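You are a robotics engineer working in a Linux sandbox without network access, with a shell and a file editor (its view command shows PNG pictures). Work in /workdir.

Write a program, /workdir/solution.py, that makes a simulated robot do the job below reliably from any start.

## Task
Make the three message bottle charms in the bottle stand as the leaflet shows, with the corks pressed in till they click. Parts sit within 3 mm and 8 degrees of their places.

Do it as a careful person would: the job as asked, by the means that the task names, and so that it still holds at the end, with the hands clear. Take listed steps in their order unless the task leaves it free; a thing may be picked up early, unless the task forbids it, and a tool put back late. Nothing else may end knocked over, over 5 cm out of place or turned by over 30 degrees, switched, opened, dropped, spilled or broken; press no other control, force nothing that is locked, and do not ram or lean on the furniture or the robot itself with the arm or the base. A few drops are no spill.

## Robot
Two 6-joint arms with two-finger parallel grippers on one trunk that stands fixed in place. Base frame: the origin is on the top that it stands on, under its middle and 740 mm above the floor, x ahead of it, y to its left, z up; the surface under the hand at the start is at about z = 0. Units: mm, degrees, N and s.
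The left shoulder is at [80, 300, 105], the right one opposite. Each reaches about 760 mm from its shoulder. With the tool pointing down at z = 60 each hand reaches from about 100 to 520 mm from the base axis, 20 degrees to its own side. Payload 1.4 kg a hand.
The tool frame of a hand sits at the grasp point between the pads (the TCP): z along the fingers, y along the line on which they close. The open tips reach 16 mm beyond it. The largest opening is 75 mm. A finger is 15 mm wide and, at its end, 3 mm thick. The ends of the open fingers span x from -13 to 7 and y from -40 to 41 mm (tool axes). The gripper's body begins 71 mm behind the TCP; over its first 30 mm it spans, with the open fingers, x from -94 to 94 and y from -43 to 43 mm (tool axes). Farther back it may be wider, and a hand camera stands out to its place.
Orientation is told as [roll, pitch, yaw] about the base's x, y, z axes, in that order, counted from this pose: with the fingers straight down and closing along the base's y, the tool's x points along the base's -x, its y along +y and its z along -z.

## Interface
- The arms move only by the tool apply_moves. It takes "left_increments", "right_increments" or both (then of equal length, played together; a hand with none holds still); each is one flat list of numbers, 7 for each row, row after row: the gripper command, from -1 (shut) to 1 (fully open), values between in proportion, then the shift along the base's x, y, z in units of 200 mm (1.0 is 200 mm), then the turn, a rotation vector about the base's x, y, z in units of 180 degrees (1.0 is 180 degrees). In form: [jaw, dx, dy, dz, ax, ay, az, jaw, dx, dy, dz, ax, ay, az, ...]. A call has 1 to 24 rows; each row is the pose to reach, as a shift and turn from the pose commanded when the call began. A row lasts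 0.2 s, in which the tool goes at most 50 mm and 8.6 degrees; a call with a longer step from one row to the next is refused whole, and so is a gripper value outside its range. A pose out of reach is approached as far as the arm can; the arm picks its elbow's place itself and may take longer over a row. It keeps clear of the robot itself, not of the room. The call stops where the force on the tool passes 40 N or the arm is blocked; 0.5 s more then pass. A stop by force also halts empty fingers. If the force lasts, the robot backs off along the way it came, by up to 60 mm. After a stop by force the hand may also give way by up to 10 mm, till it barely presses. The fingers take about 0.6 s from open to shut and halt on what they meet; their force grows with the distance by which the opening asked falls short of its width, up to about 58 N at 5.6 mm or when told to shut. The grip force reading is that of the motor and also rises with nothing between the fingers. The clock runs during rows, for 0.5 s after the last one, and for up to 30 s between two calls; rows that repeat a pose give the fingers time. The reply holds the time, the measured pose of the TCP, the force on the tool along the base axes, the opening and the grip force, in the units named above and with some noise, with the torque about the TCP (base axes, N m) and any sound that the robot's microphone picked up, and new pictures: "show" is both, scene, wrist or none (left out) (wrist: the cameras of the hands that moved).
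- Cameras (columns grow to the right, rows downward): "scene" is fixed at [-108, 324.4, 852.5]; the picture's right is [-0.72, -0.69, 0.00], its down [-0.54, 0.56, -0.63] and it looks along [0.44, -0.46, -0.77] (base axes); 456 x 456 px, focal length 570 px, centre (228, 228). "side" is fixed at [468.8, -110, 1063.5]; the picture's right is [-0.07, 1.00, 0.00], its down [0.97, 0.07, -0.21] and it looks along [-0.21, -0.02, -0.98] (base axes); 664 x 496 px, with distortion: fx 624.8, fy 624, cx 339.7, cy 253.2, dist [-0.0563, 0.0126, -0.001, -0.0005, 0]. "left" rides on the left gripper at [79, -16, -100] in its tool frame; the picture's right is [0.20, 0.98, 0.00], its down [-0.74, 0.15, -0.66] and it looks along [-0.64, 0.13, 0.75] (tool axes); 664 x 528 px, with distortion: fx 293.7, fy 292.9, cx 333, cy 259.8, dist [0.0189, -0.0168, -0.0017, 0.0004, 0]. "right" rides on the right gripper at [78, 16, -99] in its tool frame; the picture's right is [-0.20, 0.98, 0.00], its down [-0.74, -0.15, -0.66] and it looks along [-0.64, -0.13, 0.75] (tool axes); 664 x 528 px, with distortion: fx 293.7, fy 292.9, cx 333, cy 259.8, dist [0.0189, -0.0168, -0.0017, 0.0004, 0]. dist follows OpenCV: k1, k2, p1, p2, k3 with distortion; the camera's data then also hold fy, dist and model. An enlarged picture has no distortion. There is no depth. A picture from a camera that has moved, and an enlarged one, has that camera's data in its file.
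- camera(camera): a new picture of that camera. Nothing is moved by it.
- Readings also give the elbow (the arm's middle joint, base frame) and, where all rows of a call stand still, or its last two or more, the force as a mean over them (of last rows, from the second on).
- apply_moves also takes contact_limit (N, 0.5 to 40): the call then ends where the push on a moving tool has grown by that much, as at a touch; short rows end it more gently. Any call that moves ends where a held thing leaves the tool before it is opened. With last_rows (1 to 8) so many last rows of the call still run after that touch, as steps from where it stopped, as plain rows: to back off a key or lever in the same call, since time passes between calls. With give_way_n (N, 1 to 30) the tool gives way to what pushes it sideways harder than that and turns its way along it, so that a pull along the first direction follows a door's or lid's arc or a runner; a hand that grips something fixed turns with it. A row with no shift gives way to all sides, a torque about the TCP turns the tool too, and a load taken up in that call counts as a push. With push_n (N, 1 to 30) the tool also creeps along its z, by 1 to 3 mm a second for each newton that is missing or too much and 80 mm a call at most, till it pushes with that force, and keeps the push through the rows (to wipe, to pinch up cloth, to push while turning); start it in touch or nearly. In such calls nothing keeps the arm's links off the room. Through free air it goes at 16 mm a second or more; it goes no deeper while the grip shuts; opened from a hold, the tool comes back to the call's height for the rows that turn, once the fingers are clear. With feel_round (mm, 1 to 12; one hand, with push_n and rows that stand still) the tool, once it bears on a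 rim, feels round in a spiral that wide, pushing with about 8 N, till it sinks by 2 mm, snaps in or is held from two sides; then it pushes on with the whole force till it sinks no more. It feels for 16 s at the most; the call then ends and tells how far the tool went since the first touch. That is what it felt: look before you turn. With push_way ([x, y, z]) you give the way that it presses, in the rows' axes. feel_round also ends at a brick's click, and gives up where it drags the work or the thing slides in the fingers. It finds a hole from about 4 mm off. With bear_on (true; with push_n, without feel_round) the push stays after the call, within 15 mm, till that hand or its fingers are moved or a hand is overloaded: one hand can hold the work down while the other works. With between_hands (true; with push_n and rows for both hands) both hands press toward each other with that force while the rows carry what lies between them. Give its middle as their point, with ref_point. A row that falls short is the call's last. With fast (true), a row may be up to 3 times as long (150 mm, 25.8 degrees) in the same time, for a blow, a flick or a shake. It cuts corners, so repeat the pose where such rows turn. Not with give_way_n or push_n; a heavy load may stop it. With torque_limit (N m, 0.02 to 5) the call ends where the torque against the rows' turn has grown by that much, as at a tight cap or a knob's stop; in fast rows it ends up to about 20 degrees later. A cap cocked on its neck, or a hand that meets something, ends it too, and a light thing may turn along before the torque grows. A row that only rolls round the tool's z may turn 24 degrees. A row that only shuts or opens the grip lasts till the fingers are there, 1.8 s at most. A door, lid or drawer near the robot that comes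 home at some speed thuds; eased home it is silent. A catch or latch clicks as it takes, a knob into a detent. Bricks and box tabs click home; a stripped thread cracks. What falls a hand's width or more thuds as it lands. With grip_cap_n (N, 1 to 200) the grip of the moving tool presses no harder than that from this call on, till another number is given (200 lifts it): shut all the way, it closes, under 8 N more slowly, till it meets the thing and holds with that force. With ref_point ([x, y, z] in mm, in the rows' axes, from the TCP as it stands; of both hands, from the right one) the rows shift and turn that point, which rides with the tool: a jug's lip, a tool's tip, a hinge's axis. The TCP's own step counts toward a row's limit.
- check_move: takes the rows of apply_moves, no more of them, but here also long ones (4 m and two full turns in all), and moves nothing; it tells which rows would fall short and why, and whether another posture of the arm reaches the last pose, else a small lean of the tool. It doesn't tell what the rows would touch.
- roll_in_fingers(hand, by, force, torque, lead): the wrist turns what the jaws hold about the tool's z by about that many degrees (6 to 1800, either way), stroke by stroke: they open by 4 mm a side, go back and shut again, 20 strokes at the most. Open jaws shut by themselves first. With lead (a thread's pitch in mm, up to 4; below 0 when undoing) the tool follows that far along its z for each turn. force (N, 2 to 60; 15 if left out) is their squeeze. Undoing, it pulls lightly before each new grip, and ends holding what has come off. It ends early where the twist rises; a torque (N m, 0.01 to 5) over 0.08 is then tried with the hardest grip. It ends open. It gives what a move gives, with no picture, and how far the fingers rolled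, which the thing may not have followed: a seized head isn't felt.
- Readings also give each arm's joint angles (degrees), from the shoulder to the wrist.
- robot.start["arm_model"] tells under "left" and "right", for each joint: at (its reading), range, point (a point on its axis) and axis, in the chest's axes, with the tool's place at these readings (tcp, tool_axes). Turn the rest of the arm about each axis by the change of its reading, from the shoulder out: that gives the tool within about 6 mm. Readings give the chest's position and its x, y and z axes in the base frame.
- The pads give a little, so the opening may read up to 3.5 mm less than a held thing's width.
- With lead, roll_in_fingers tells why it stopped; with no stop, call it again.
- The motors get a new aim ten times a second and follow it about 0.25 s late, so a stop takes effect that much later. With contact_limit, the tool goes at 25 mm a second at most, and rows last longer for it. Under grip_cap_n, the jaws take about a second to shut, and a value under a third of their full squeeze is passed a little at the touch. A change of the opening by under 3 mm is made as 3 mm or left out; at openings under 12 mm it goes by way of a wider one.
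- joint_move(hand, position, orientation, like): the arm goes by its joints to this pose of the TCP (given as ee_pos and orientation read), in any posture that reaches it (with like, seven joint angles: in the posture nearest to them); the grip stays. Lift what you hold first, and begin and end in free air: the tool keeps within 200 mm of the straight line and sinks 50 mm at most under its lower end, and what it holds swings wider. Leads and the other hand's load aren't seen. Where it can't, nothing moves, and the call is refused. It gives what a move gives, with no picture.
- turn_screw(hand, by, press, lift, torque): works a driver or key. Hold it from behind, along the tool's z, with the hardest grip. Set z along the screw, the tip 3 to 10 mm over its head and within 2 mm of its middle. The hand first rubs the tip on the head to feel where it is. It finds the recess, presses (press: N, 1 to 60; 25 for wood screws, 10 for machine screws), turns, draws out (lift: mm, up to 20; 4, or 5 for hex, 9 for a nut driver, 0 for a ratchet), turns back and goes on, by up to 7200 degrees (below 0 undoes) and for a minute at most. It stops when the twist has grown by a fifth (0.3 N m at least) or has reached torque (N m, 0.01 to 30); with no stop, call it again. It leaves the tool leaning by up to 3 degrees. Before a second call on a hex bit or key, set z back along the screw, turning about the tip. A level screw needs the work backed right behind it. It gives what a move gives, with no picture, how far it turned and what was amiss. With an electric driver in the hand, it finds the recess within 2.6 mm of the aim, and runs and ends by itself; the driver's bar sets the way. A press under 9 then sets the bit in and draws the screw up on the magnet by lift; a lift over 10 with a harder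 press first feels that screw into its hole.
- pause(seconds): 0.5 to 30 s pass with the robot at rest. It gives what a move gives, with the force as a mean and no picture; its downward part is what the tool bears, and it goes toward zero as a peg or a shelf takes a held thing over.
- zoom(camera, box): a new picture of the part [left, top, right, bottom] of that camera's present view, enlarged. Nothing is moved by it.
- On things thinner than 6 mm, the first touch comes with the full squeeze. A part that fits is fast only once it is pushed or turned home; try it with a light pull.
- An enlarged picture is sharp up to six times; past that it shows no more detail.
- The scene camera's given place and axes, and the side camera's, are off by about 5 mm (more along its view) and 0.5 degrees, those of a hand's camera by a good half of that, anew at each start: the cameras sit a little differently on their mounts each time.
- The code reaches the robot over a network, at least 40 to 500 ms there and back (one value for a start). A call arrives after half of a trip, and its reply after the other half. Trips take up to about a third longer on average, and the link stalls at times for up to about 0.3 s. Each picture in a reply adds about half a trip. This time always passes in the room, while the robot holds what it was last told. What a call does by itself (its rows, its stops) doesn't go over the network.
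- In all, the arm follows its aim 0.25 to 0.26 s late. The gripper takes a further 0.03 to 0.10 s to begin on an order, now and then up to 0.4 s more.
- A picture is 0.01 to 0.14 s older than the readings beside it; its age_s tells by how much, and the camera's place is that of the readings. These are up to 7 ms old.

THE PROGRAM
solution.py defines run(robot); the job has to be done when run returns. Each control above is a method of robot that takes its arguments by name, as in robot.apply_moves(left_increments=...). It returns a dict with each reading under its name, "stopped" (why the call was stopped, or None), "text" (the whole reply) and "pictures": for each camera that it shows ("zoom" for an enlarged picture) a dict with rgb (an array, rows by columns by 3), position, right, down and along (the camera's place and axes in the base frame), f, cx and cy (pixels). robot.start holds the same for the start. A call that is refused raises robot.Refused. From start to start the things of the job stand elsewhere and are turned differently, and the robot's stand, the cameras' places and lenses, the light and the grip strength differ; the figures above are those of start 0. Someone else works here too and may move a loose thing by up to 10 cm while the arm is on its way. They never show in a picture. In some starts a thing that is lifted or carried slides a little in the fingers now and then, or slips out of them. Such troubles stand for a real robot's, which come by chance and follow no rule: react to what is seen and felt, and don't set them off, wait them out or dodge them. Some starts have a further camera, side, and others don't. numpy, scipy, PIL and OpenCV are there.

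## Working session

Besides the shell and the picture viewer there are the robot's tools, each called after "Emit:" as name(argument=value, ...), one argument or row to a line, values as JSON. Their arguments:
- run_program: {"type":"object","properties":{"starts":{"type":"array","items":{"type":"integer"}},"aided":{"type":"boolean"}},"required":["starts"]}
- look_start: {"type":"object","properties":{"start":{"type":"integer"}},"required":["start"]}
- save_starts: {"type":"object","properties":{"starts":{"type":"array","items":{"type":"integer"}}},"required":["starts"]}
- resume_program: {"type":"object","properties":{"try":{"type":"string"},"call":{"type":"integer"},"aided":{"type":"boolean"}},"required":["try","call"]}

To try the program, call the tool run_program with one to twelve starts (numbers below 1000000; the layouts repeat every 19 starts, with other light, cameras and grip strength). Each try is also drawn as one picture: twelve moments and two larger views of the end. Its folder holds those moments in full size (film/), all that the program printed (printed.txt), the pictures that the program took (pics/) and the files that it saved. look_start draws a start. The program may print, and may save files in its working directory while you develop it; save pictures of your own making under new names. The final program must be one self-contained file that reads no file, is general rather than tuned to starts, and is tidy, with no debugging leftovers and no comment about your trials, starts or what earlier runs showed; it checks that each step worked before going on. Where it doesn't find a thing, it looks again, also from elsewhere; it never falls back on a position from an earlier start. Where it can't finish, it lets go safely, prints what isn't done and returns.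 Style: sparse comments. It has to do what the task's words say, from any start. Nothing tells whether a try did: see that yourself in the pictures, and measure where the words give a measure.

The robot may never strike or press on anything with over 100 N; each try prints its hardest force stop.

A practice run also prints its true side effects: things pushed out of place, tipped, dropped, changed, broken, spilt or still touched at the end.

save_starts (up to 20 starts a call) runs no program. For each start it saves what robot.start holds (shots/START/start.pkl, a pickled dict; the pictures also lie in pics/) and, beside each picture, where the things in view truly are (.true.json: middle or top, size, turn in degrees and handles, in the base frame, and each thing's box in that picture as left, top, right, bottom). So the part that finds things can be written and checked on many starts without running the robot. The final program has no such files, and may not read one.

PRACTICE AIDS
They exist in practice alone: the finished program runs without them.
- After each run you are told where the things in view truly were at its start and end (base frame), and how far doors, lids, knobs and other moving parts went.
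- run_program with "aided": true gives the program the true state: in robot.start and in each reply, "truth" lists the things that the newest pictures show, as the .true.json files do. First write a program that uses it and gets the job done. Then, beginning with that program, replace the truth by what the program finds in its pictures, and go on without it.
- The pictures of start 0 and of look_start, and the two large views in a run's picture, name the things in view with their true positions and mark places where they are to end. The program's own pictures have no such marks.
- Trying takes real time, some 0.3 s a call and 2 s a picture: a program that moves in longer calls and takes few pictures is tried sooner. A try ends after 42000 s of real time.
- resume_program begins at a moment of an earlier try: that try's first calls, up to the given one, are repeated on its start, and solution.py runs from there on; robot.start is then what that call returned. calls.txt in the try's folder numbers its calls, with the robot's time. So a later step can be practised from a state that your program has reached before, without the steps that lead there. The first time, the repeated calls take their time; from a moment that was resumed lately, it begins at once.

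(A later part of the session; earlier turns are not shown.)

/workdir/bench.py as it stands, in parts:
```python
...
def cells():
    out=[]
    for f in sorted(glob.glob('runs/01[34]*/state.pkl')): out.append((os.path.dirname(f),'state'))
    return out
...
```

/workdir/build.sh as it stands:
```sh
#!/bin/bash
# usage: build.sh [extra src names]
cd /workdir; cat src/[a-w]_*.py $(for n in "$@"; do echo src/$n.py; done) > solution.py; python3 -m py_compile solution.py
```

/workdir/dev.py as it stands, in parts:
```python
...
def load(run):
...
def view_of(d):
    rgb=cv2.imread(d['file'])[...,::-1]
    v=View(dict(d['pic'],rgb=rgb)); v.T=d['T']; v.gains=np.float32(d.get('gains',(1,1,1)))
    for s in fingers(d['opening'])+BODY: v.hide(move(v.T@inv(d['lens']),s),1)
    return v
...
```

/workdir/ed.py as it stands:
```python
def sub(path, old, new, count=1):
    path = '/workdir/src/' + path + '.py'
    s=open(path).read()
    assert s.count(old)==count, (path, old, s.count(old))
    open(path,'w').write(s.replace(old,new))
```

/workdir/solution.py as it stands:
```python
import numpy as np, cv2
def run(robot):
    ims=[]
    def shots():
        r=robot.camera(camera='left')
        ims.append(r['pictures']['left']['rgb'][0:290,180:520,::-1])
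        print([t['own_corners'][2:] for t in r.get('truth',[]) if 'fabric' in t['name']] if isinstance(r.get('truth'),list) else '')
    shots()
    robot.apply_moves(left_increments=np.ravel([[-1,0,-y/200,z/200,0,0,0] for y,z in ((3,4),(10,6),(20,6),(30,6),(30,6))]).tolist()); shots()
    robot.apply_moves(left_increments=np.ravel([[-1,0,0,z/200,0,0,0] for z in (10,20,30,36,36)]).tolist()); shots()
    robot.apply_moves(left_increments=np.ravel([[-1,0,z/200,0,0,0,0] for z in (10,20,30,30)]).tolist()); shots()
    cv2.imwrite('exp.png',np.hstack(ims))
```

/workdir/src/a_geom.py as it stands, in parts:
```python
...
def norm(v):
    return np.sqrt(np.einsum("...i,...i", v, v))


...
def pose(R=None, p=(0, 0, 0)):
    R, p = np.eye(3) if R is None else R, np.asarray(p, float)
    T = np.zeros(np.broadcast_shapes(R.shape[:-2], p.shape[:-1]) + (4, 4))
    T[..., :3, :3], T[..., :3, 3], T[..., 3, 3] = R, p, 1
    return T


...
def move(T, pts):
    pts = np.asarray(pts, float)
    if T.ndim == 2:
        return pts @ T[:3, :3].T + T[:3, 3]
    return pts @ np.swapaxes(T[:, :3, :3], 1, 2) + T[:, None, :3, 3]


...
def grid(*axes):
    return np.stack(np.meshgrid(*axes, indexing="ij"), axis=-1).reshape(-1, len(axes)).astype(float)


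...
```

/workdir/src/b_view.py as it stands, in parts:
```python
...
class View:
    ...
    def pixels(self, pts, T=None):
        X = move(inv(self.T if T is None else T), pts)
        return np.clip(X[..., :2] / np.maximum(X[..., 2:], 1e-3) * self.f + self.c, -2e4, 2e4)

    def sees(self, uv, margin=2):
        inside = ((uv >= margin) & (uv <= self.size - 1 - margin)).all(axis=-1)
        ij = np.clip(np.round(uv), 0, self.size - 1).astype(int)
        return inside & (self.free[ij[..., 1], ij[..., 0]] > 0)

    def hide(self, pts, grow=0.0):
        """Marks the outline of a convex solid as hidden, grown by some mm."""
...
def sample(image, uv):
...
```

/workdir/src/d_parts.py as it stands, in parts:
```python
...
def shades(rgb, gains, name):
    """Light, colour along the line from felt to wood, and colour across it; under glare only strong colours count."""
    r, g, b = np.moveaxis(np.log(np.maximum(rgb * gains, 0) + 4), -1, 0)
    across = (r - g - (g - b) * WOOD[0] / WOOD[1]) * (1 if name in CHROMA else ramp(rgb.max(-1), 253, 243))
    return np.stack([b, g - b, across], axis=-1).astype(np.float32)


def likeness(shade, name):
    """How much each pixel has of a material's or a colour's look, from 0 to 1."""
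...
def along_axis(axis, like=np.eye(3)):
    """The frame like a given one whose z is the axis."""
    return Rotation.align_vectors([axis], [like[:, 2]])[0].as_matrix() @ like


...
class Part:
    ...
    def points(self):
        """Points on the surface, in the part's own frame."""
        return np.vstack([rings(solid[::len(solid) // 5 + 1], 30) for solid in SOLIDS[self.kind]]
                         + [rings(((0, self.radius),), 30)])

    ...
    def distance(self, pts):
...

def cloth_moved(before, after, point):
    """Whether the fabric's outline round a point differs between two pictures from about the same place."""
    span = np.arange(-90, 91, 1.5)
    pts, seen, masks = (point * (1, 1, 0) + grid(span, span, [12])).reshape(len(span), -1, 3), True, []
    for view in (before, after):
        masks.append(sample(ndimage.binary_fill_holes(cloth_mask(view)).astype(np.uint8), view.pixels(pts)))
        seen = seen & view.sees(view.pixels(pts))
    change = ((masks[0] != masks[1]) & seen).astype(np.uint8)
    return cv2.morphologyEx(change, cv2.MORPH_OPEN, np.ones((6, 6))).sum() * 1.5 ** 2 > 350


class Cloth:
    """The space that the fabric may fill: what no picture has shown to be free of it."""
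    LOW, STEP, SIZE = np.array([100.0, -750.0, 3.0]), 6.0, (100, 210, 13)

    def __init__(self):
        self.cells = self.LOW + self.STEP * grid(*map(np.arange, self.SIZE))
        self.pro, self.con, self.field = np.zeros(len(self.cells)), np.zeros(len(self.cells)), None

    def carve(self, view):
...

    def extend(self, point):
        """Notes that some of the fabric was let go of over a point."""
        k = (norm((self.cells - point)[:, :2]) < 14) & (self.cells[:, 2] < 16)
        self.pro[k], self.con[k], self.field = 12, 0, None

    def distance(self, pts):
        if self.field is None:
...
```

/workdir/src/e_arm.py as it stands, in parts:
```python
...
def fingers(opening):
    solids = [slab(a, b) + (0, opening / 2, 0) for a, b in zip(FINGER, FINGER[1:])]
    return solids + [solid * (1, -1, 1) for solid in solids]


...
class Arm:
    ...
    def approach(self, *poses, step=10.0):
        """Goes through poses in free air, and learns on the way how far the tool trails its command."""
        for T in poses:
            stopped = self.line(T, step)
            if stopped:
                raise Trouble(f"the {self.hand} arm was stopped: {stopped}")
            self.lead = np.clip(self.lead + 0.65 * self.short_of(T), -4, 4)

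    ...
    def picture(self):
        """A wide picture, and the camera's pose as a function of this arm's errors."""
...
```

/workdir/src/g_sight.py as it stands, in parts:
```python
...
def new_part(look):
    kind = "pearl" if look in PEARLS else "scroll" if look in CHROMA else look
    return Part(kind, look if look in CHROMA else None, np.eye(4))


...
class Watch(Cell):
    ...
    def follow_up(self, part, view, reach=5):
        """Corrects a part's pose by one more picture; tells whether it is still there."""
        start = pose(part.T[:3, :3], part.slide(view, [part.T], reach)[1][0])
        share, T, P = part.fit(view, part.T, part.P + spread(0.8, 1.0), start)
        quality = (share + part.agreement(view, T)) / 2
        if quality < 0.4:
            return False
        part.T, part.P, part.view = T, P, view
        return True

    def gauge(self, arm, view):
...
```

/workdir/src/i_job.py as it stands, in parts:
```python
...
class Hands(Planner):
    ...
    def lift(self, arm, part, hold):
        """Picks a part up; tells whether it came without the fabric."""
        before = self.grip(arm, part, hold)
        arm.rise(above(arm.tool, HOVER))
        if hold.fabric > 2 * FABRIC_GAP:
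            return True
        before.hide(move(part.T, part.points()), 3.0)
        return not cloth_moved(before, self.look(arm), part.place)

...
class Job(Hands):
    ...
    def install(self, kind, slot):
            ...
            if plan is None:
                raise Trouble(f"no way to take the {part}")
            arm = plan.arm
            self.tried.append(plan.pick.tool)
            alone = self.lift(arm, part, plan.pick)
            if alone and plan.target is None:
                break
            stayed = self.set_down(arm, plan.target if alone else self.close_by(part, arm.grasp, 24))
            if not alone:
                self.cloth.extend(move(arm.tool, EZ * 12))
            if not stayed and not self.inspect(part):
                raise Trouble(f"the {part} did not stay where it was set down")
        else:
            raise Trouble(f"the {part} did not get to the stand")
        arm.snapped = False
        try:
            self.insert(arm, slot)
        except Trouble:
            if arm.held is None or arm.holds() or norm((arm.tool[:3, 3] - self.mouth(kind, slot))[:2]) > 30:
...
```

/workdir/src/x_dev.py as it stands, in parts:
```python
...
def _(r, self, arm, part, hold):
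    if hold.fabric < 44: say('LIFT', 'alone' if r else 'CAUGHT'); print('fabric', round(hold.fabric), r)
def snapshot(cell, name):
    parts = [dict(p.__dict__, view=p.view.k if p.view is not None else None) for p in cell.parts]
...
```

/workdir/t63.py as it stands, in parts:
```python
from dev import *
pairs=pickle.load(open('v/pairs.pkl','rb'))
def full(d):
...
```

View /workdir/v/a.png

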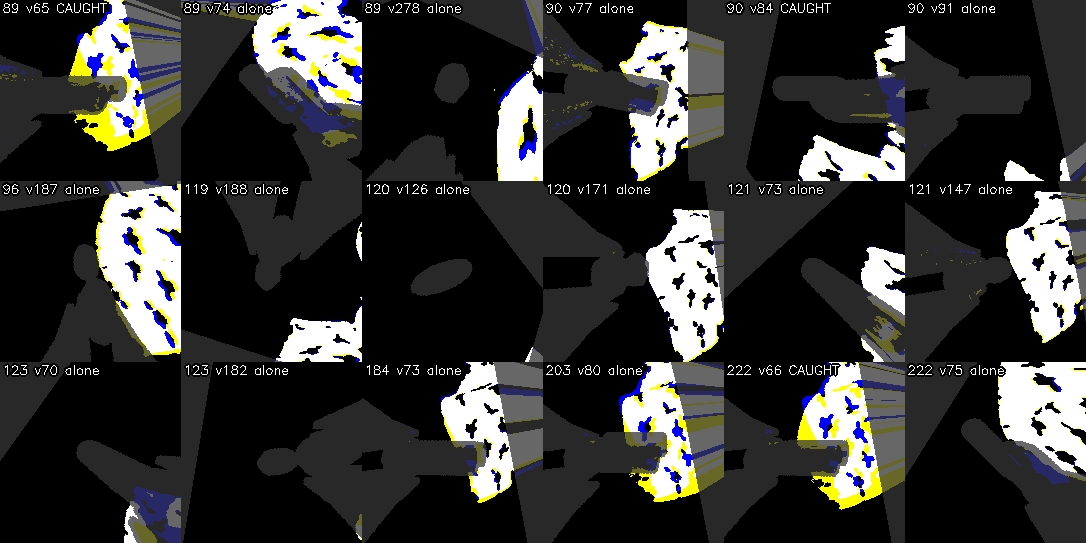

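```bash
cd /workdir; sed -n '1,/^def cloth_mask/p' src/d_parts.py
```

```text
# ---------------------------------------------------------------- parts

# Colours as (log red/green, log green/blue), with the felt taken as neutral.
CHROMA = {"pink": (0.46, -0.11), "yellow": (0.18, 0.95), "teal": (-0.8, 0.01), "blue": (-0.37, -0.5),
          "green": (-0.52, 0.58), "red": (1.08, 0.12), "purple": (0.4, -0.6)}
PEARLS, SCROLLS = ("pink", "yellow", "teal"), ("blue", "green", "red")
WOOD = np.array([0.175, 0.32])
# How glassy a tint is: glass makes wood and felt a little greener, and the pink fabric paler.
GLASS = ((-0.3, 0.07, 0.15, 0.26, 0.38), (6, -1.4, 1.5, 1.5, -1.2))

# Convex solids of revolution as (z, radius) pairs; z points to the end that belongs on top.
TUBE, BORE, COLLAR = ((-29, 8.3), (-27.5, 9.75), (24, 9.75)), ((-26, 7.5), (24, 7.5)), ((24, 10), (29, 10))
HEAD, SHANK = ((-6, 9.75), (5, 9.75), (6, 8.8)), ((-14, 6.2), (-12, 7.25), (-6, 7.25))
EYELET, EYELET_Z, EYELET_RADIUS = ((6, 1.5), (8, 3.6), (11, 3.6), (13.2, 1.5)), 9.5, 3.0
ROLL, BAND = ((-15, 5.5), (-14.5, 6), (14.5, 6), (15, 5.5)), ((-7, 6.15), (7, 6.15))
BALL = tuple((6.5 * math.sin(a), 6.5 * math.cos(a)) for a in np.linspace(-1.5, 1.5, 17))
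SOLIDS = {"bottle": [TUBE, COLLAR], "cork": [HEAD, SHANK, EYELET], "scroll": [ROLL], "pearl": [BALL]}

# Edges to look for: (sort, solid or circle, solids that hide it, spacing, weights of colour, light and any contrast).
EDGES = {
    "bottle": [("outline", BORE, [COLLAR], 3.0, (1.2, 0, 0.15)), ("outline", TUBE, [COLLAR], 4.0, (0.4, 0, 0.8)),
               ("outline", COLLAR, [BORE], 1.5, (0, 0, 1.0)), ("band", (24, 10, -1), [], 1.5, (-0.5, 0, 0.8)),
               ("face", (29, 10.05, 1), [], 1.5, (0, 2.0, 0.3)), ("face", (29, 8.5, 1), [], 1.5, (0, -2.0, 0.3)),
               ("inner", (24, 8.5, -1), [], 1.5, (0, 0, 1.0))],
    "cork": [("outline", HEAD, [SHANK], 1.2, (1.2, 0, 0.25)), ("outline", SHANK, [HEAD], 1.2, (1.2, 0, 0.25))],
    "scroll": [("sides", BAND, [], 1.0, (1.5, 0, 0)), ("band", (-7, 6.15, -1), [], 1.0, (1.5, 0, 0)),
               ("band", (7, 6.15, 1), [], 1.0, (1.5, 0, 0)), ("outline", ROLL, [BAND], 1.5, (0, 0, 0.8))],
    "pearl": [("outline", BALL, [], 0.6, (1.2, 0, 0.2))],
}
# By how many mm the edges seem to lie outside the true ones, and how much that varies.
BLOOM = {"bottle": (0.05, 0.03), "cork": (0.06, 0.03), "scroll": (0.0, 0.03), "pearl": (-0.1, 0.2)}


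def ramp(x, zero, one):
    return np.clip((x - zero) / (one - zero), 0, 1)


def shades(rgb, gains, name):
    """Light, colour along the line from felt to wood, and colour across it; under glare only strong colours count."""
    r, g, b = np.moveaxis(np.log(np.maximum(rgb * gains, 0) + 4), -1, 0)
    across = (r - g - (g - b) * WOOD[0] / WOOD[1]) * (1 if name in CHROMA else ramp(rgb.max(-1), 253, 243))
    return np.stack([b, g - b, across], axis=-1).astype(np.float32)


def likeness(shade, name):
    """How much each pixel has of a material's or a colour's look, from 0 to 1."""
    along, across = shade[..., 1], shade[..., 2]
    if name == "cork":
        return (ramp(across + 0.12 * np.minimum(along, 0.45), 0.055, 0.11)
                * ramp(along, 0.1, 0.35) * ramp(across, 0.25, 0.17))
    if name == "bottle":
        return (ramp(across, 0.02, -0.07) * ramp(across, -0.2, -0.13)
                + ramp(across, 0.45, 0.25) * ramp(across, 0.1, 0.17))
    if name == "brass":
        return ramp(across, -0.02, -0.12) * ramp(along, 0.35, 0.55)
    seen = np.stack([across + along * WOOD[0] / WOOD[1], along], axis=-1)
    want = np.array(CHROMA[name])
    share = seen @ want / (want @ want)
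    astray = norm(seen - share[..., None] * want) / norm(want)
    return (ramp(share, *((0.42, 0.75) if name == "yellow" else (0.2, 0.65))) * ramp(astray, 0.45, 0.25)
            * ramp(share, 2.0, 1.6) * (ramp(across, -0.08, -0.18) if name == "yellow" else 1))


class Patch(View):
    """The part of a view round a point, looked at squarely and at a set number of pixels per mm."""

    def __init__(self, view, point, half, scale):
        away = norm(point - view.eye)
        n = int(half * scale)
        R = Rotation.align_vectors([point - view.eye], [view.T[:3, 2]])[0].as_matrix() @ view.T[:3, :3]
        self.T, self.scale, self.f = pose(R, view.eye), scale, away * scale
        self.c, self.size = np.array([n, n], float), np.array([2 * n + 1] * 2)
        self.grain = away / view.f
        H = np.array([[view.f, 0, view.c[0]], [0, view.f, view.c[1]], [0, 0, 1]]) @ view.T[:3, :3].T @ R
        H = H @ np.array([[1, 0, -n], [0, 1, -n], [0, 0, self.f]])
        shrink = 0.4 / (self.grain * scale)
        rgb = cv2.GaussianBlur(view.rgb, (0, 0), shrink) if shrink > 0.6 else view.rgb
        flags = dict(dsize=tuple(self.size.tolist()), flags=cv2.INTER_LINEAR | cv2.WARP_INVERSE_MAP)
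        self.rgb = cv2.warpPerspective(rgb, H, borderMode=cv2.BORDER_REPLICATE, **flags)
        self.free = cv2.warpPerspective(view.free, H, **flags)
        self.gains = view.gains

    def shade(self, blur, name=None):
        return shades(cv2.GaussianBlur(self.rgb, (0, 0), blur * self.scale), self.gains, name)

    def layers(self, name, blur):
        shade = self.shade(blur, name)
        own = np.interp(shade[..., 2], *GLASS) if name == "bottle" else likeness(shade, name)
        return np.dstack([shade, own]).astype(np.float32)


@functools.lru_cache(None)
def rings(solid, step=7.5):
    return np.vstack([bearing(np.arange(0, 360, step)) * r + EZ * z for z, r in solid])


def silhouette(view, T, solid):
    """The corners of a solid's outline, in its own frame and in the picture."""
    own = rings(solid)
    uv = view.pixels(move(T, own))
    order = cv2.convexHull(uv.astype(np.float32), returnPoints=False)[:, 0]
    return own[order], uv[order]


def region(patch, T, solids, grow=0.0):
    """Mask of some solids, grown by some mm."""
    mask = np.zeros(patch.size[::-1], np.uint8)
    for solid in solids:
        cv2.fillConvexPoly(mask, np.round(silhouette(patch, T, solid)[1] * 16).astype(np.int32), 1, cv2.LINE_8, 4)
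    n = 2 * int(abs(grow) * patch.scale + 0.5) + 1
    return (cv2.dilate if grow > 0 else cv2.erode)(mask, cv2.getStructuringElement(cv2.MORPH_ELLIPSE, (n, n))) > 0


def edge_points(patch, T, sort, shape, spacing):
    """Points on one edge in the part's frame and in the picture, with their outward normals there."""
    if sort in ("outline", "sides"):
        own, uv = (np.vstack([a, a[:1]]) for a in silhouette(patch, T, shape))
        run = np.r_[0, np.cumsum(norm(np.diff(uv, axis=0)))]
        at = np.linspace(0, run[-1], int(run[-1] / patch.scale / spacing), endpoint=False) + 0.01
        k = np.searchsorted(run, at) - 1
        if sort == "sides":
            at, k = (a[own[k, 2] != own[k + 1, 2]] for a in (at, k))
        t = ((at - run[k]) / (run[k + 1] - run[k]))[:, None]
        n = unit(uv[k + 1] - uv[k])[:, ::-1] * (1, -1)
        return own[k] * (1 - t) + own[k + 1] * t, uv[k] * (1 - t) + uv[k + 1] * t, n
    z, r, up = shape
    out = bearing(np.arange(0, 360, math.degrees(spacing / r)))
    sight = unit(move(inv(T), patch.eye) - out * r - EZ * z)
    facing = (sight * out).sum(1)
    out = out[{"band": facing > 0.15, "face": sight[:, 2] * up > 0.25,
               "inner": (facing < -0.3) & (sight[:, 2] > 0.4)}[sort]]
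    own, away = out * r + EZ * z, out if sort == "face" else EZ * up
    return (own, *image_normals(patch, move(T, own), np.cross(EZ, out) @ T[:3, :3].T, away @ T[:3, :3].T))


def part_edges(patch, T, kind, shaded=False):
    """All edges of a kind of part: own points, pixels, normals and weights."""
    rows = []
    for sort, shape, covers, spacing, weights in EDGES[kind]:
        own, uv, n = edge_points(patch, T, sort, shape, min(spacing, 2.0) if shaded else spacing)
        if shaded or (sort == "face" and T[2, 2] < 0.6):
            weights = (0, 0, 1.0) if weights[1] else (0.4, 0, 1.0) if kind == "pearl" else weights
        keep = np.ones(len(uv), bool)
        for cover in covers:
            corners = silhouette(patch, T, cover)[1]
            sides = unit(np.roll(corners, -1, axis=0) - corners)[:, ::-1] * (1, -1)
            keep &= (uv @ sides.T - (corners * sides).sum(1)).max(1) > 0.3 * patch.scale
        rows.append(np.hstack([own, uv, n, np.broadcast_to(weights, own.shape)])[keep])
    return np.split(np.vstack(rows), [3, 5, 7], axis=1)


def edge_strength(layers, uv, n, weights, width):
    """How well the picture steps as expected at uv, which may have a further axis of places to try."""
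    step = sample(layers, uv - n[:, None] * width) - sample(layers, uv + n[:, None] * width)
    contrast = np.sqrt((step[..., 0] / 0.3) ** 2 + (step[..., 1] / 0.13) ** 2 + (step[..., 2] / 0.12) ** 2)
    own, light, any_ = weights.T[..., None]
    return own * np.tanh(step[..., 3] / 1.5) * 1.6 + light * step[..., 0] + any_ * 1.5 * np.tanh(contrast / 1.5)


def along_axis(axis, like=np.eye(3)):
    """The frame like a given one whose z is the axis."""
    return Rotation.align_vectors([axis], [like[:, 2]])[0].as_matrix() @ like


def spread(mm, degrees):
    return np.diag(np.square(np.r_[np.broadcast_to(mm, 3), np.broadcast_to(degrees, 3)]).astype(float))


def shifted(T, six):
    return pose(rot(six[3:]) @ T[:3, :3], T[:3, 3] + six[:3])


class Part:
    """A loose part with its pose T, and that pose's covariance P."""

    def __init__(self, kind, colour, T, P=None):
        self.kind, self.colour, self.T = kind, colour, T
        self.P = spread(2, 5) if P is None else P
        self.score, self.home, self.view, self.shaded = 0.0, None, None, False
        self.sure, self.tries = False, 0

    def __str__(self):
        return f"{self.colour} {self.kind}" if self.colour else self.kind

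    @property
    def place(self):
        return self.T[:3, 3]

    @property
    def axis(self):
        return self.T[:3, 2]

    @property
    def radius(self):
        return max(r for _, r in SOLIDS[self.kind][0])

    @property
    def reach(self):
        return max(math.hypot(*pair) for solid in SOLIDS[self.kind] for pair in solid)

    @property
    def look(self):
        return self.colour or self.kind

    def points(self):
        """Points on the surface, in the part's own frame."""
        return np.vstack([rings(solid[::len(solid) // 5 + 1], 30) for solid in SOLIDS[self.kind]]
                         + [rings(((0, self.radius),), 30)])

    def width(self, grasp):
        """The size between the pads, with the part at a pose in the tool's frame."""
        return self.depth(EZ) + self.depth(-EZ) if abs(grasp[1, 2]) > 0.7 else 2 * self.radius

    def depth(self, axis):
        """How far the part reaches below its middle with its axis so."""
        return max(r * norm(axis[:2]) - z * axis[2] for solid in SOLIDS[self.kind] for z, r in solid)

    def distance(self, pts):
        own = move(inv(self.T), pts)
        if self.kind == "pearl":
            return norm(own) - self.radius
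        d = np.array([[norm(own[..., :2]) - max(r for _, r in solid),
                       np.maximum(solid[0][0] - own[..., 2], own[..., 2] - solid[-1][0])]
                      for solid in SOLIDS[self.kind]])
        return (np.hypot(*np.maximum(d, 0).swapaxes(0, 1)) + np.minimum(d.max(1), 0)).min(0)

    def slide(self, view, poses, reach):
        """Slides the part's edges over a view, for each of some poses; gives the best scores and places."""
        middle = np.mean([T[:3, 3] for T in poses], axis=0)
        patch = Patch(view, middle, self.reach + reach + max(norm(T[:3, 3] - middle) for T in poses) + 8, 2.5)
        layers, scores, places = patch.layers(self.look, 0.6), [], []
        offsets = grid(*[np.arange(-int(reach), int(reach) + 0.5)] * 2)
        offsets = offsets[norm(offsets) <= reach + 0.5]
        for T in poses:
            _, uv, n, weights = part_edges(patch, T, self.kind, self.shaded)
            keep = slice(None, None, len(uv) // 80 + 1)
            tried = uv[keep, None] + offsets * patch.scale
            seen = patch.sees(tried)
            score = (np.tanh(edge_strength(layers, tried, n[keep], weights[keep], patch.scale)) * seen).sum(0)
            score = score / (0.7 * seen.sum(0) + 0.3 * len(seen) + 1e-6)
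            scores.append(score.max())
            aside = patch.T[:3, :2] @ offsets[score.argmax()]
            places.append(T[:3, 3] + aside * norm(T[:3, 3] - view.eye) / norm(middle - view.eye))
        return np.array(scores), np.array(places)

    def agreement(self, view, T):
        return self.slide(view, [T], 1)[0][0]

    def evidence(self, view, poses, qualities):
        """What speaks for each of some poses; a bottle seen end on has fewer edges to its credit."""
        gains = np.asarray(qualities) - 0.25
        if self.kind != "bottle":
            return gains
        patch = Patch(view, poses[0][:3, 3], 4, 2.5)
        body = np.array([(part_edges(patch, T, self.kind)[0][:, 2] < 23).sum() for T in poses])
        return gains * (50 + body) / 120

    def fit(self, view, prior, P, start=None):
        """Fits the edges closely; gives the share that matched, the pose and its covariance."""
        start = prior if start is None else start
        patch = Patch(view, start[:3, 3], self.reach + 9, 7.0)
        x = np.r_[start[:3, 3] - prior[:3, 3], rotvec(start[:3, :3] @ prior[:3, :3].T), 0.0]
        bloom, doubt = BLOOM[self.kind]
        information = np.linalg.inv(np.block([[P, np.zeros((6, 1))],
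                                              [np.zeros((1, 6)), (doubt + 0.6 * patch.grain) ** 2]]))
        finest, share, H = max(0.28, 1.3 * patch.grain), 0.0, information
        for reach, width in ((1.8, max(0.6, finest)), (1.0, max(0.45, finest)), (0.6, finest)):
            layers = patch.layers(self.look, 0.55 * width)
            steps = np.linspace(-1, 1, 15) * (reach + width / 2)
            for _ in range(3):
                T = shifted(prior, x[:6])
                own, uv, n, weights = part_edges(patch, T, self.kind, self.shaded)
                line = uv[:, None] + n[:, None] * steps[:, None] * patch.scale
                seen = patch.sees(line).all(1)
                if seen.sum() < 12:
                    return 0.0, prior, P
                strength = sum(edge_strength(layers, line + d * n[:, None, ::-1] * (1, -1), n, weights,
                                             width * patch.scale)
                               for d in (-2.5, 0, 2.5)) / 3
                r, height = peak(strength * (1 - 0.3 * (steps / steps[-1]) ** 2), steps)
                r, trust = r - x[6] - bloom, ramp(height, 0.15, 0.6) * seen
                J = slope(lambda d: (patch.pixels(move(shifted(T, d), own)) * n).sum(1) / patch.scale, np.zeros(6))[1]
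                J = np.column_stack([J, np.ones(len(J))])
                w = trust / (1 + (r / (0.3 * reach)) ** 2) / (0.2 + patch.grain) ** 2
                H = J.T @ (J * w[:, None]) + information
                x = x + np.linalg.solve(H, J.T @ (w * r) - information @ x)
                if not norm(prior[:3, 3] + x[:3] - start[:3, 3]) < 30:
                    return 0.0, prior, P
                share = (trust * (np.abs(r) < 0.2 + 0.6 * patch.grain)).sum() / (0.8 * seen.sum() + 0.2 * len(seen))
        return share, shifted(prior, x[:6]), np.linalg.inv(H)[:6, :6]

    def colouring(self, view, T):
        """How much of the part's face has its colour, and how mottled it is."""
        patch = Patch(view, T[:3, 3], self.reach + 4, 3.0)
        near_end = ((7, 6), (15, 6)) if (view.eye - T[:3, 3]) @ T[:3, 2] > 0 else ((-15, 6), (-7, 6))
        shown, hiding = {"bottle": ([BORE], [COLLAR]), "cork": ([HEAD, SHANK], []),
                         "scroll": ([BAND], [near_end]), "pearl": ([BALL], [])}[self.kind]
        margin = -1.5 if self.kind == "cork" else -0.8
        inside = region(patch, T, shown, margin) & ~region(patch, T, hiding, 0.5) & (patch.free > 0)
        if inside.sum() < 40:
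            return 0.0, 0.0
        mottle = np.abs(patch.shade(0.4)[..., 0] - patch.shade(1.2)[..., 0])
        return likeness(patch.shade(0.5, self.look), self.look)[inside].mean(), np.median(mottle[inside])

    def marks(self, view, T):
        """From -1 to 1: whether a cork's eyelet or a bottle's collar shows where it should, and a pearl has no hole."""
        patch = Patch(view, T[:3, 3], self.reach + 5, 4.0)
        eye = move(inv(T), view.eye)
        if self.kind == "bottle":
            side, shade = 10 * bearing(heading(eye) + np.arange(-60, 61, 8.0)), patch.shade(0.3)
            uv = [patch.pixels(move(T, np.vstack([side + EZ * (z + d) for d in (-1.3, 0, 1.3)]))) for z in (26.5, 20)]
            if min(patch.sees(a).mean() for a in uv) < 0.3:
                return 0.0
            if unit(eye)[2] > 0.8:
                return 1.0
            collar, glass = (np.median(sample(shade, a)[patch.sees(a)], axis=0) for a in uv)
            return ramp(collar[0] - glass[0], -0.1, 0.25) + ramp(abs(collar[1] - 0.13), 0.15, 0.06) - 1
        if self.kind == "pearl":
            light = cv2.GaussianBlur(patch.rgb.max(-1), (0, 0), 2)[region(patch, T, [BALL], -1.8) & (patch.free > 0)]
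            return ramp(np.percentile(light, 5) / np.percentile(light, 70), 0.35, 0.65) - 1 if len(light) else 0.0
        if self.kind == "scroll":
            return 0.0
        brass = patch.layers("brass", 0.2)[..., 3] * patch.free
        due = region(patch, T, [EYELET], 0.7) & (patch.free > 0)
        if eye[2] < 0:
            due &= ~region(patch, T, [HEAD], -0.7)
        found, astray, area = (a.sum() / patch.scale ** 2 for a in (brass[due], brass[~due], due))
        return (min(found, 6) - min(astray, 6) - np.clip(0.25 * (area - 22) - found, 0, 6)) / 6

    def axes(self, across=None):
        """Directions that the axis may have, within a plane if its normal is given."""
        if self.kind == "pearl":
            return EZ[None]
        level, step = (4, 7) if self.kind == "bottle" else (10, 25)
        rows = [EZ[None], -EZ[None], bearing(np.arange(0, 360, level))]
        for rise in np.radians(np.arange(step, 80, step)):
            ring = bearing(np.linspace(0, 360, int(360 / step * math.cos(rise)), endpoint=False)) * math.cos(rise)
            rows += [ring + EZ * math.sin(rise), ring - EZ * math.sin(rise)]
        axes = np.vstack(rows)
        keep = axes[:, 2] >= (0 if self.kind == "scroll" else -1)
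        if across is not None:
            keep[2:] &= np.abs(axes[2:] @ unit(across)) < 0.14
        return axes[keep]

    def unlikely(self, T):
        """A toll on poses in which the part would have to lean on something."""
        rise = abs(T[2, 2])
        if self.kind == "bottle":
            return (0.08 < rise < 0.998) * (0.04 + 0.12 * rise)
        return (0.08 < rise < 0.99) * 0.04

    def refit(self, view, T, P, start):
        """Like fit, but with a quality from 0 to 1 that also counts the part's marks."""
        share, T, P = self.fit(view, T, P, start)
        return (share + self.agreement(view, T)) / 2 + 0.1 * self.marks(view, T), T, P

    def weigh(self, view, start, prior, earlier):
        """Fits a pose in a view, with the depth from an earlier one; gives (evidence, quality, pose, covariance)."""
        quality, T, P = self.refit(view, start, prior, start)
        total = max(self.evidence(view, [T], [quality])[0], 0.05)
        if earlier is not None:
            loose = P + spread(1.0, 0.5)
            second, there, tight = self.refit(earlier, T, loose, pose(T[:3, :3], self.slide(earlier, [T], 7)[1][0]))
            total += max(self.evidence(earlier, [there], [second])[0], 0.05)
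            gain = P @ np.linalg.inv(loose)
            both = shifted(T, gain @ np.r_[there[:3, 3] - T[:3, 3], rotvec(there[:3, :3] @ T[:3, :3].T)])
            if second > 0.35 and self.agreement(view, both) > self.agreement(view, T) - 0.1:
                T, P = both, P + gain @ (tight - loose) @ gain.T
        return total - self.unlikely(T), quality, T, P

    def locate(self, view, poses, reach, prior, earlier=None):
        """The best of some poses in a view, as (quality, pose, covariance)."""
        scores, places = self.slide(view, poses, reach)
        tried, fits = [], [(-9.0, 0.0, poses[0], prior)]
        for k in np.argsort([self.unlikely(T) for T in poses] - self.evidence(view, poses, scores)):
            distinct = all(angle(poses[k][:3, 2], other) > 22 for other in tried)
            if len(tried) < 5 and distinct and scores[k] > 0.5 * scores.max():
                tried.append(poses[k][:3, 2])
                fits.append(self.weigh(view, pose(poses[k][:3, :3], places[k]), prior, earlier))
        T = max(fits, key=lambda fit: fit[0])[2]
        if self.kind == "bottle" and abs(T[2, 2]) < 0.5:
            ends = [pose(along_axis(bearing(heading(T[:3, 2]) + 180 + a)), T[:3, 3]) for a in range(-6, 7, 2)]
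            scores, places = self.slide(view, ends, 5)
            fits.append(self.weigh(view, pose(ends[scores.argmax()][:3, :3], places[scores.argmax()]), prior, earlier))
        if self.kind == "bottle" and 0.88 < T[2, 2] < 0.9995:
            upright = pose(along_axis(EZ, T[:3, :3]), move(T, EZ * 29) - EZ * 29)
            fits.append(self.weigh(view, upright, spread(5, 0.7), earlier))
        return max(fits, key=lambda fit: fit[0])[1:]

    def plausible(self, view, T, quality):
        colour, mottle = self.colouring(view, T)
        if self.kind == "bottle":
            return quality > (0.38 if colour > 0.45 else 0.6 if colour > 0.26 or T[2, 2] > 0.6 else 0.78)
        if self.kind == "cork":
            return quality > 0.45 and colour > 0.45 and mottle > 0.022
        return quality > (0.55 if self.kind == "pearl" else 0.45) and colour > 0.45 and self.marks(view, T) > -0.55

    def shows_inside(self, view):
        """Whether a pearl's colour or a scroll's spiral shows in the middle of a bottle seen from above."""
        patch = Patch(view, self.place, 3.2, 8.0)
        pearls = [colour for colour in PEARLS if likeness(patch.shade(0.3, colour), colour).mean() > 0.4]
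        if self.kind == "pearl":
            return self.colour in pearls
        return not pearls and np.median(np.abs(patch.shade(0.12)[..., 0] - patch.shade(0.6)[..., 0])) > 0.02

    def eyelet(self, view):
        """A cork's pose with x in the plane of its eyelet, and how clearly that shows."""
        patch = Patch(view, move(self.T, EZ * EYELET_Z), 7, 10.0)
        brass = patch.layers("brass", 0.12)[..., 3]
        around, yaws, scores = np.radians(np.arange(0, 360, 10))[:, None], np.arange(0, 180, 1.5), []
        for yaw in yaws:
            loop = move(self.T, EZ * EYELET_Z + EYELET_RADIUS * (np.cos(around) * bearing(yaw) + np.sin(around) * EZ))
            drawn = np.zeros(patch.size, np.float32)
            cv2.polylines(drawn, [np.round(patch.pixels(loop) * 16).astype(np.int32)], True, 1.0, 13, cv2.LINE_8, 4)
            overlap = cv2.matchTemplate(brass, drawn[15:-15, 15:-15], cv2.TM_CCORR).max()
            scores.append(2 * overlap / (drawn.sum() + brass.sum()))
        scores = np.array(scores)
        weight = np.maximum(scores - (0.85 * scores.max() + 0.15 * scores.min()), 0)
        return self.T @ pose(turn(EZ, heading(weight @ bearing(2 * yaws)) / 2)), scores.max()


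# ---------------------------------------------------------------- spotting parts

def summits(image, least, apart):
    """Row and column of the local maxima, highest first."""
    top = np.argwhere((image >= cv2.dilate(image, np.ones((apart, apart)))) & (image > least))
    kept = []
    for at in top[np.argsort(-image[tuple(top.T)])][:200]:
        if all(norm(at - other) > apart * 0.7 for other in kept):
            kept.append(at)
    return kept[:12]


def cloth_mask(view):
```

```bash
cd /workdir; python3 - <<'E'
from ed import sub
s=open('src/d_parts.py').read()
a=s.index('def cloth_mask(view):'); b=s.index('class Cloth:')
s=s[:a]+'''def pink_mask(view):
    return (likeness(shades(view.rgb, view.gains, "pink"), "pink") > 0.5).astype(np.uint8) * view.free


def cloth_mask(view):
    """Where the floral fabric is in a wide picture."""
    count, labels, stats, _ = cv2.connectedComponentsWithStats(pink_mask(view))
    per_pixel = (view.eye[2] / view.f) ** 2
    mask = np.isin(labels, [k for k in range(1, count) if stats[k, 4] * per_pixel > 700]).astype(np.uint8)
    return cv2.morphologyEx(mask, cv2.MORPH_CLOSE, cv2.getStructuringElement(cv2.MORPH_ELLIPSE, (13, 13)))


def cloth_moved(before, after, point):
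    """Whether the fabric's pattern round a point differs between two pictures from the same place."""
    span = np.arange(-70, 71.0)
    pts, seen, masks = (point * (1, 1, 0) + grid(span, span, [12])).reshape(len(span), -1, 3), True, []
    for view in (before, after):
        masks.append(sample(pink_mask(view) * cloth_mask(view), view.pixels(pts)))
        seen = seen & view.sees(view.pixels(pts))
    change = ((masks[0] != masks[1]) & seen).astype(np.uint8)
    return cv2.morphologyEx(change, cv2.MORPH_OPEN, np.ones((4, 4))).sum() > 350


'''+s[b:]
open('src/d_parts.py','w').write(s)
sub('d_parts','''    def extend(self, point):
        """Notes that some of the fabric was let go of over a point."""
        k = (norm((self.cells - point)[:, :2]) < 14) & (self.cells[:, 2] < 16)
        self.pro[k], self.con[k], self.field = 12, 0, None

''','')
sub('i_job','''            if not alone:
                self.cloth.extend(move(arm.tool, EZ * 12))
''','')
sub('i_job','''        if hold.fabric > 2 * FABRIC_GAP:
            return True
''','''        if self.cloth.distance(part.place[None])[0] > part.reach + 60:
            return True
        arm.approach(before.T @ inv(arm.lens))
''')
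sub('g_sight','''        part.T, part.P, part.view = T, P, view
        return True
''','''        part.T, part.P, part.view = pose(along_axis(T[:3, 2], part.T[:3, :3]), T[:3, 3]), P, view
        return True
''')
sub('x_dev','''    if hold.fabric < 44: say('LIFT', 'alone' if r else 'CAUGHT'); print('fabric', round(hold.fabric), r)
''','''    if DEV.pop('cm', None): say('LIFT', 'alone' if r else 'CAUGHT', 'fab', round(hold.fabric)); r or print('fabric', round(hold.fabric), r)
_cm = cloth_moved
def cloth_moved(a, b, p):
    DEV['cm'] = 1; say('  same place?', np.array(gap(a.T, b.T))); return _cm(a, b, p)
''')
E
cat > t64.py <<'E'
from dev import *
import re
src=open('src/d_parts.py').read(); src=src[src.index('def cloth_moved'):src.index('class Cloth:')].replace('.sum() > 350','.sum()'); exec(src)
pairs=pickle.load(open('v/pairs.pkl','rb'))
def full(d):
    v=view_of(d)
    for s in fingers(d['opening'])+BODY: v.hide(move(v.T@inv(d['lens']),s),1)
    return v
for run,a,b,res,kind,place in pairs:
    V=load(run); A,B=full(V[a]),full(V[b])
    part=new_part(kind); pts=move(V[b]['tool']@V[b]['grasp'],part.points())
    B.hide(pts,3.0); A.hide(pts-HOVER*EZ,3.0)
    print(run[4:],a,res,kind,'%.0f'%gap(A.T,B.T)[0],cloth_moved(A,B,place),end=' | ')
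E
python3 t64.py; grep -n "FABRIC_GAP" src/*.py
```

```text
start89 65 CAUGHT bottle 3 2214 | start89 74 alone bottle 4 524 | start89 278 alone cork 12 67 | start90 77 alone bottle 5 28 | start90 84 CAUGHT bottle 6 158 | start90 91 alone bottle 7 0 | start96 187 alone cork 11 84 | start119 188 alone cork 11 0 | start120 126 alone cork 5 0 | start120 171 alone cork 8 0 | start121 73 alone bottle 3 0 | start121 147 alone cork 8 0 | start123 70 alone bottle 2 0 | start123 182 alone cork 3 0 | start184 73 alone bottle 4 36 | start203 80 alone bottle 15 994 | start222 66 CAUGHT bottle 8 1952 | start222 75 alone bottle 8 0 | src/h_plan.py:11:FABRIC_GAP = 22.0  # fingers that shut nearer to the fabric may catch it
src/h_plan.py:88:                              + 4 * np.maximum(FABRIC_GAP - fabric, 0))
src/h_plan.py:196:        if abs(part.axis[2]) < 0.5 and (best is None or best.pick.fabric < FABRIC_GAP - 4):
```

```bash
cd /workdir; cat > src/x_only.py <<'E'

ORDER = {"bottle": [None] * 3}
E
./build.sh x_dev x_only x_exp; python3 wrapl.py; python3 -c "print([13+19*k for k in range(12,24)])"
```

```text
[241, 260, 279, 298, 317, 336, 355, 374, 393, 412, 431, 450]
```

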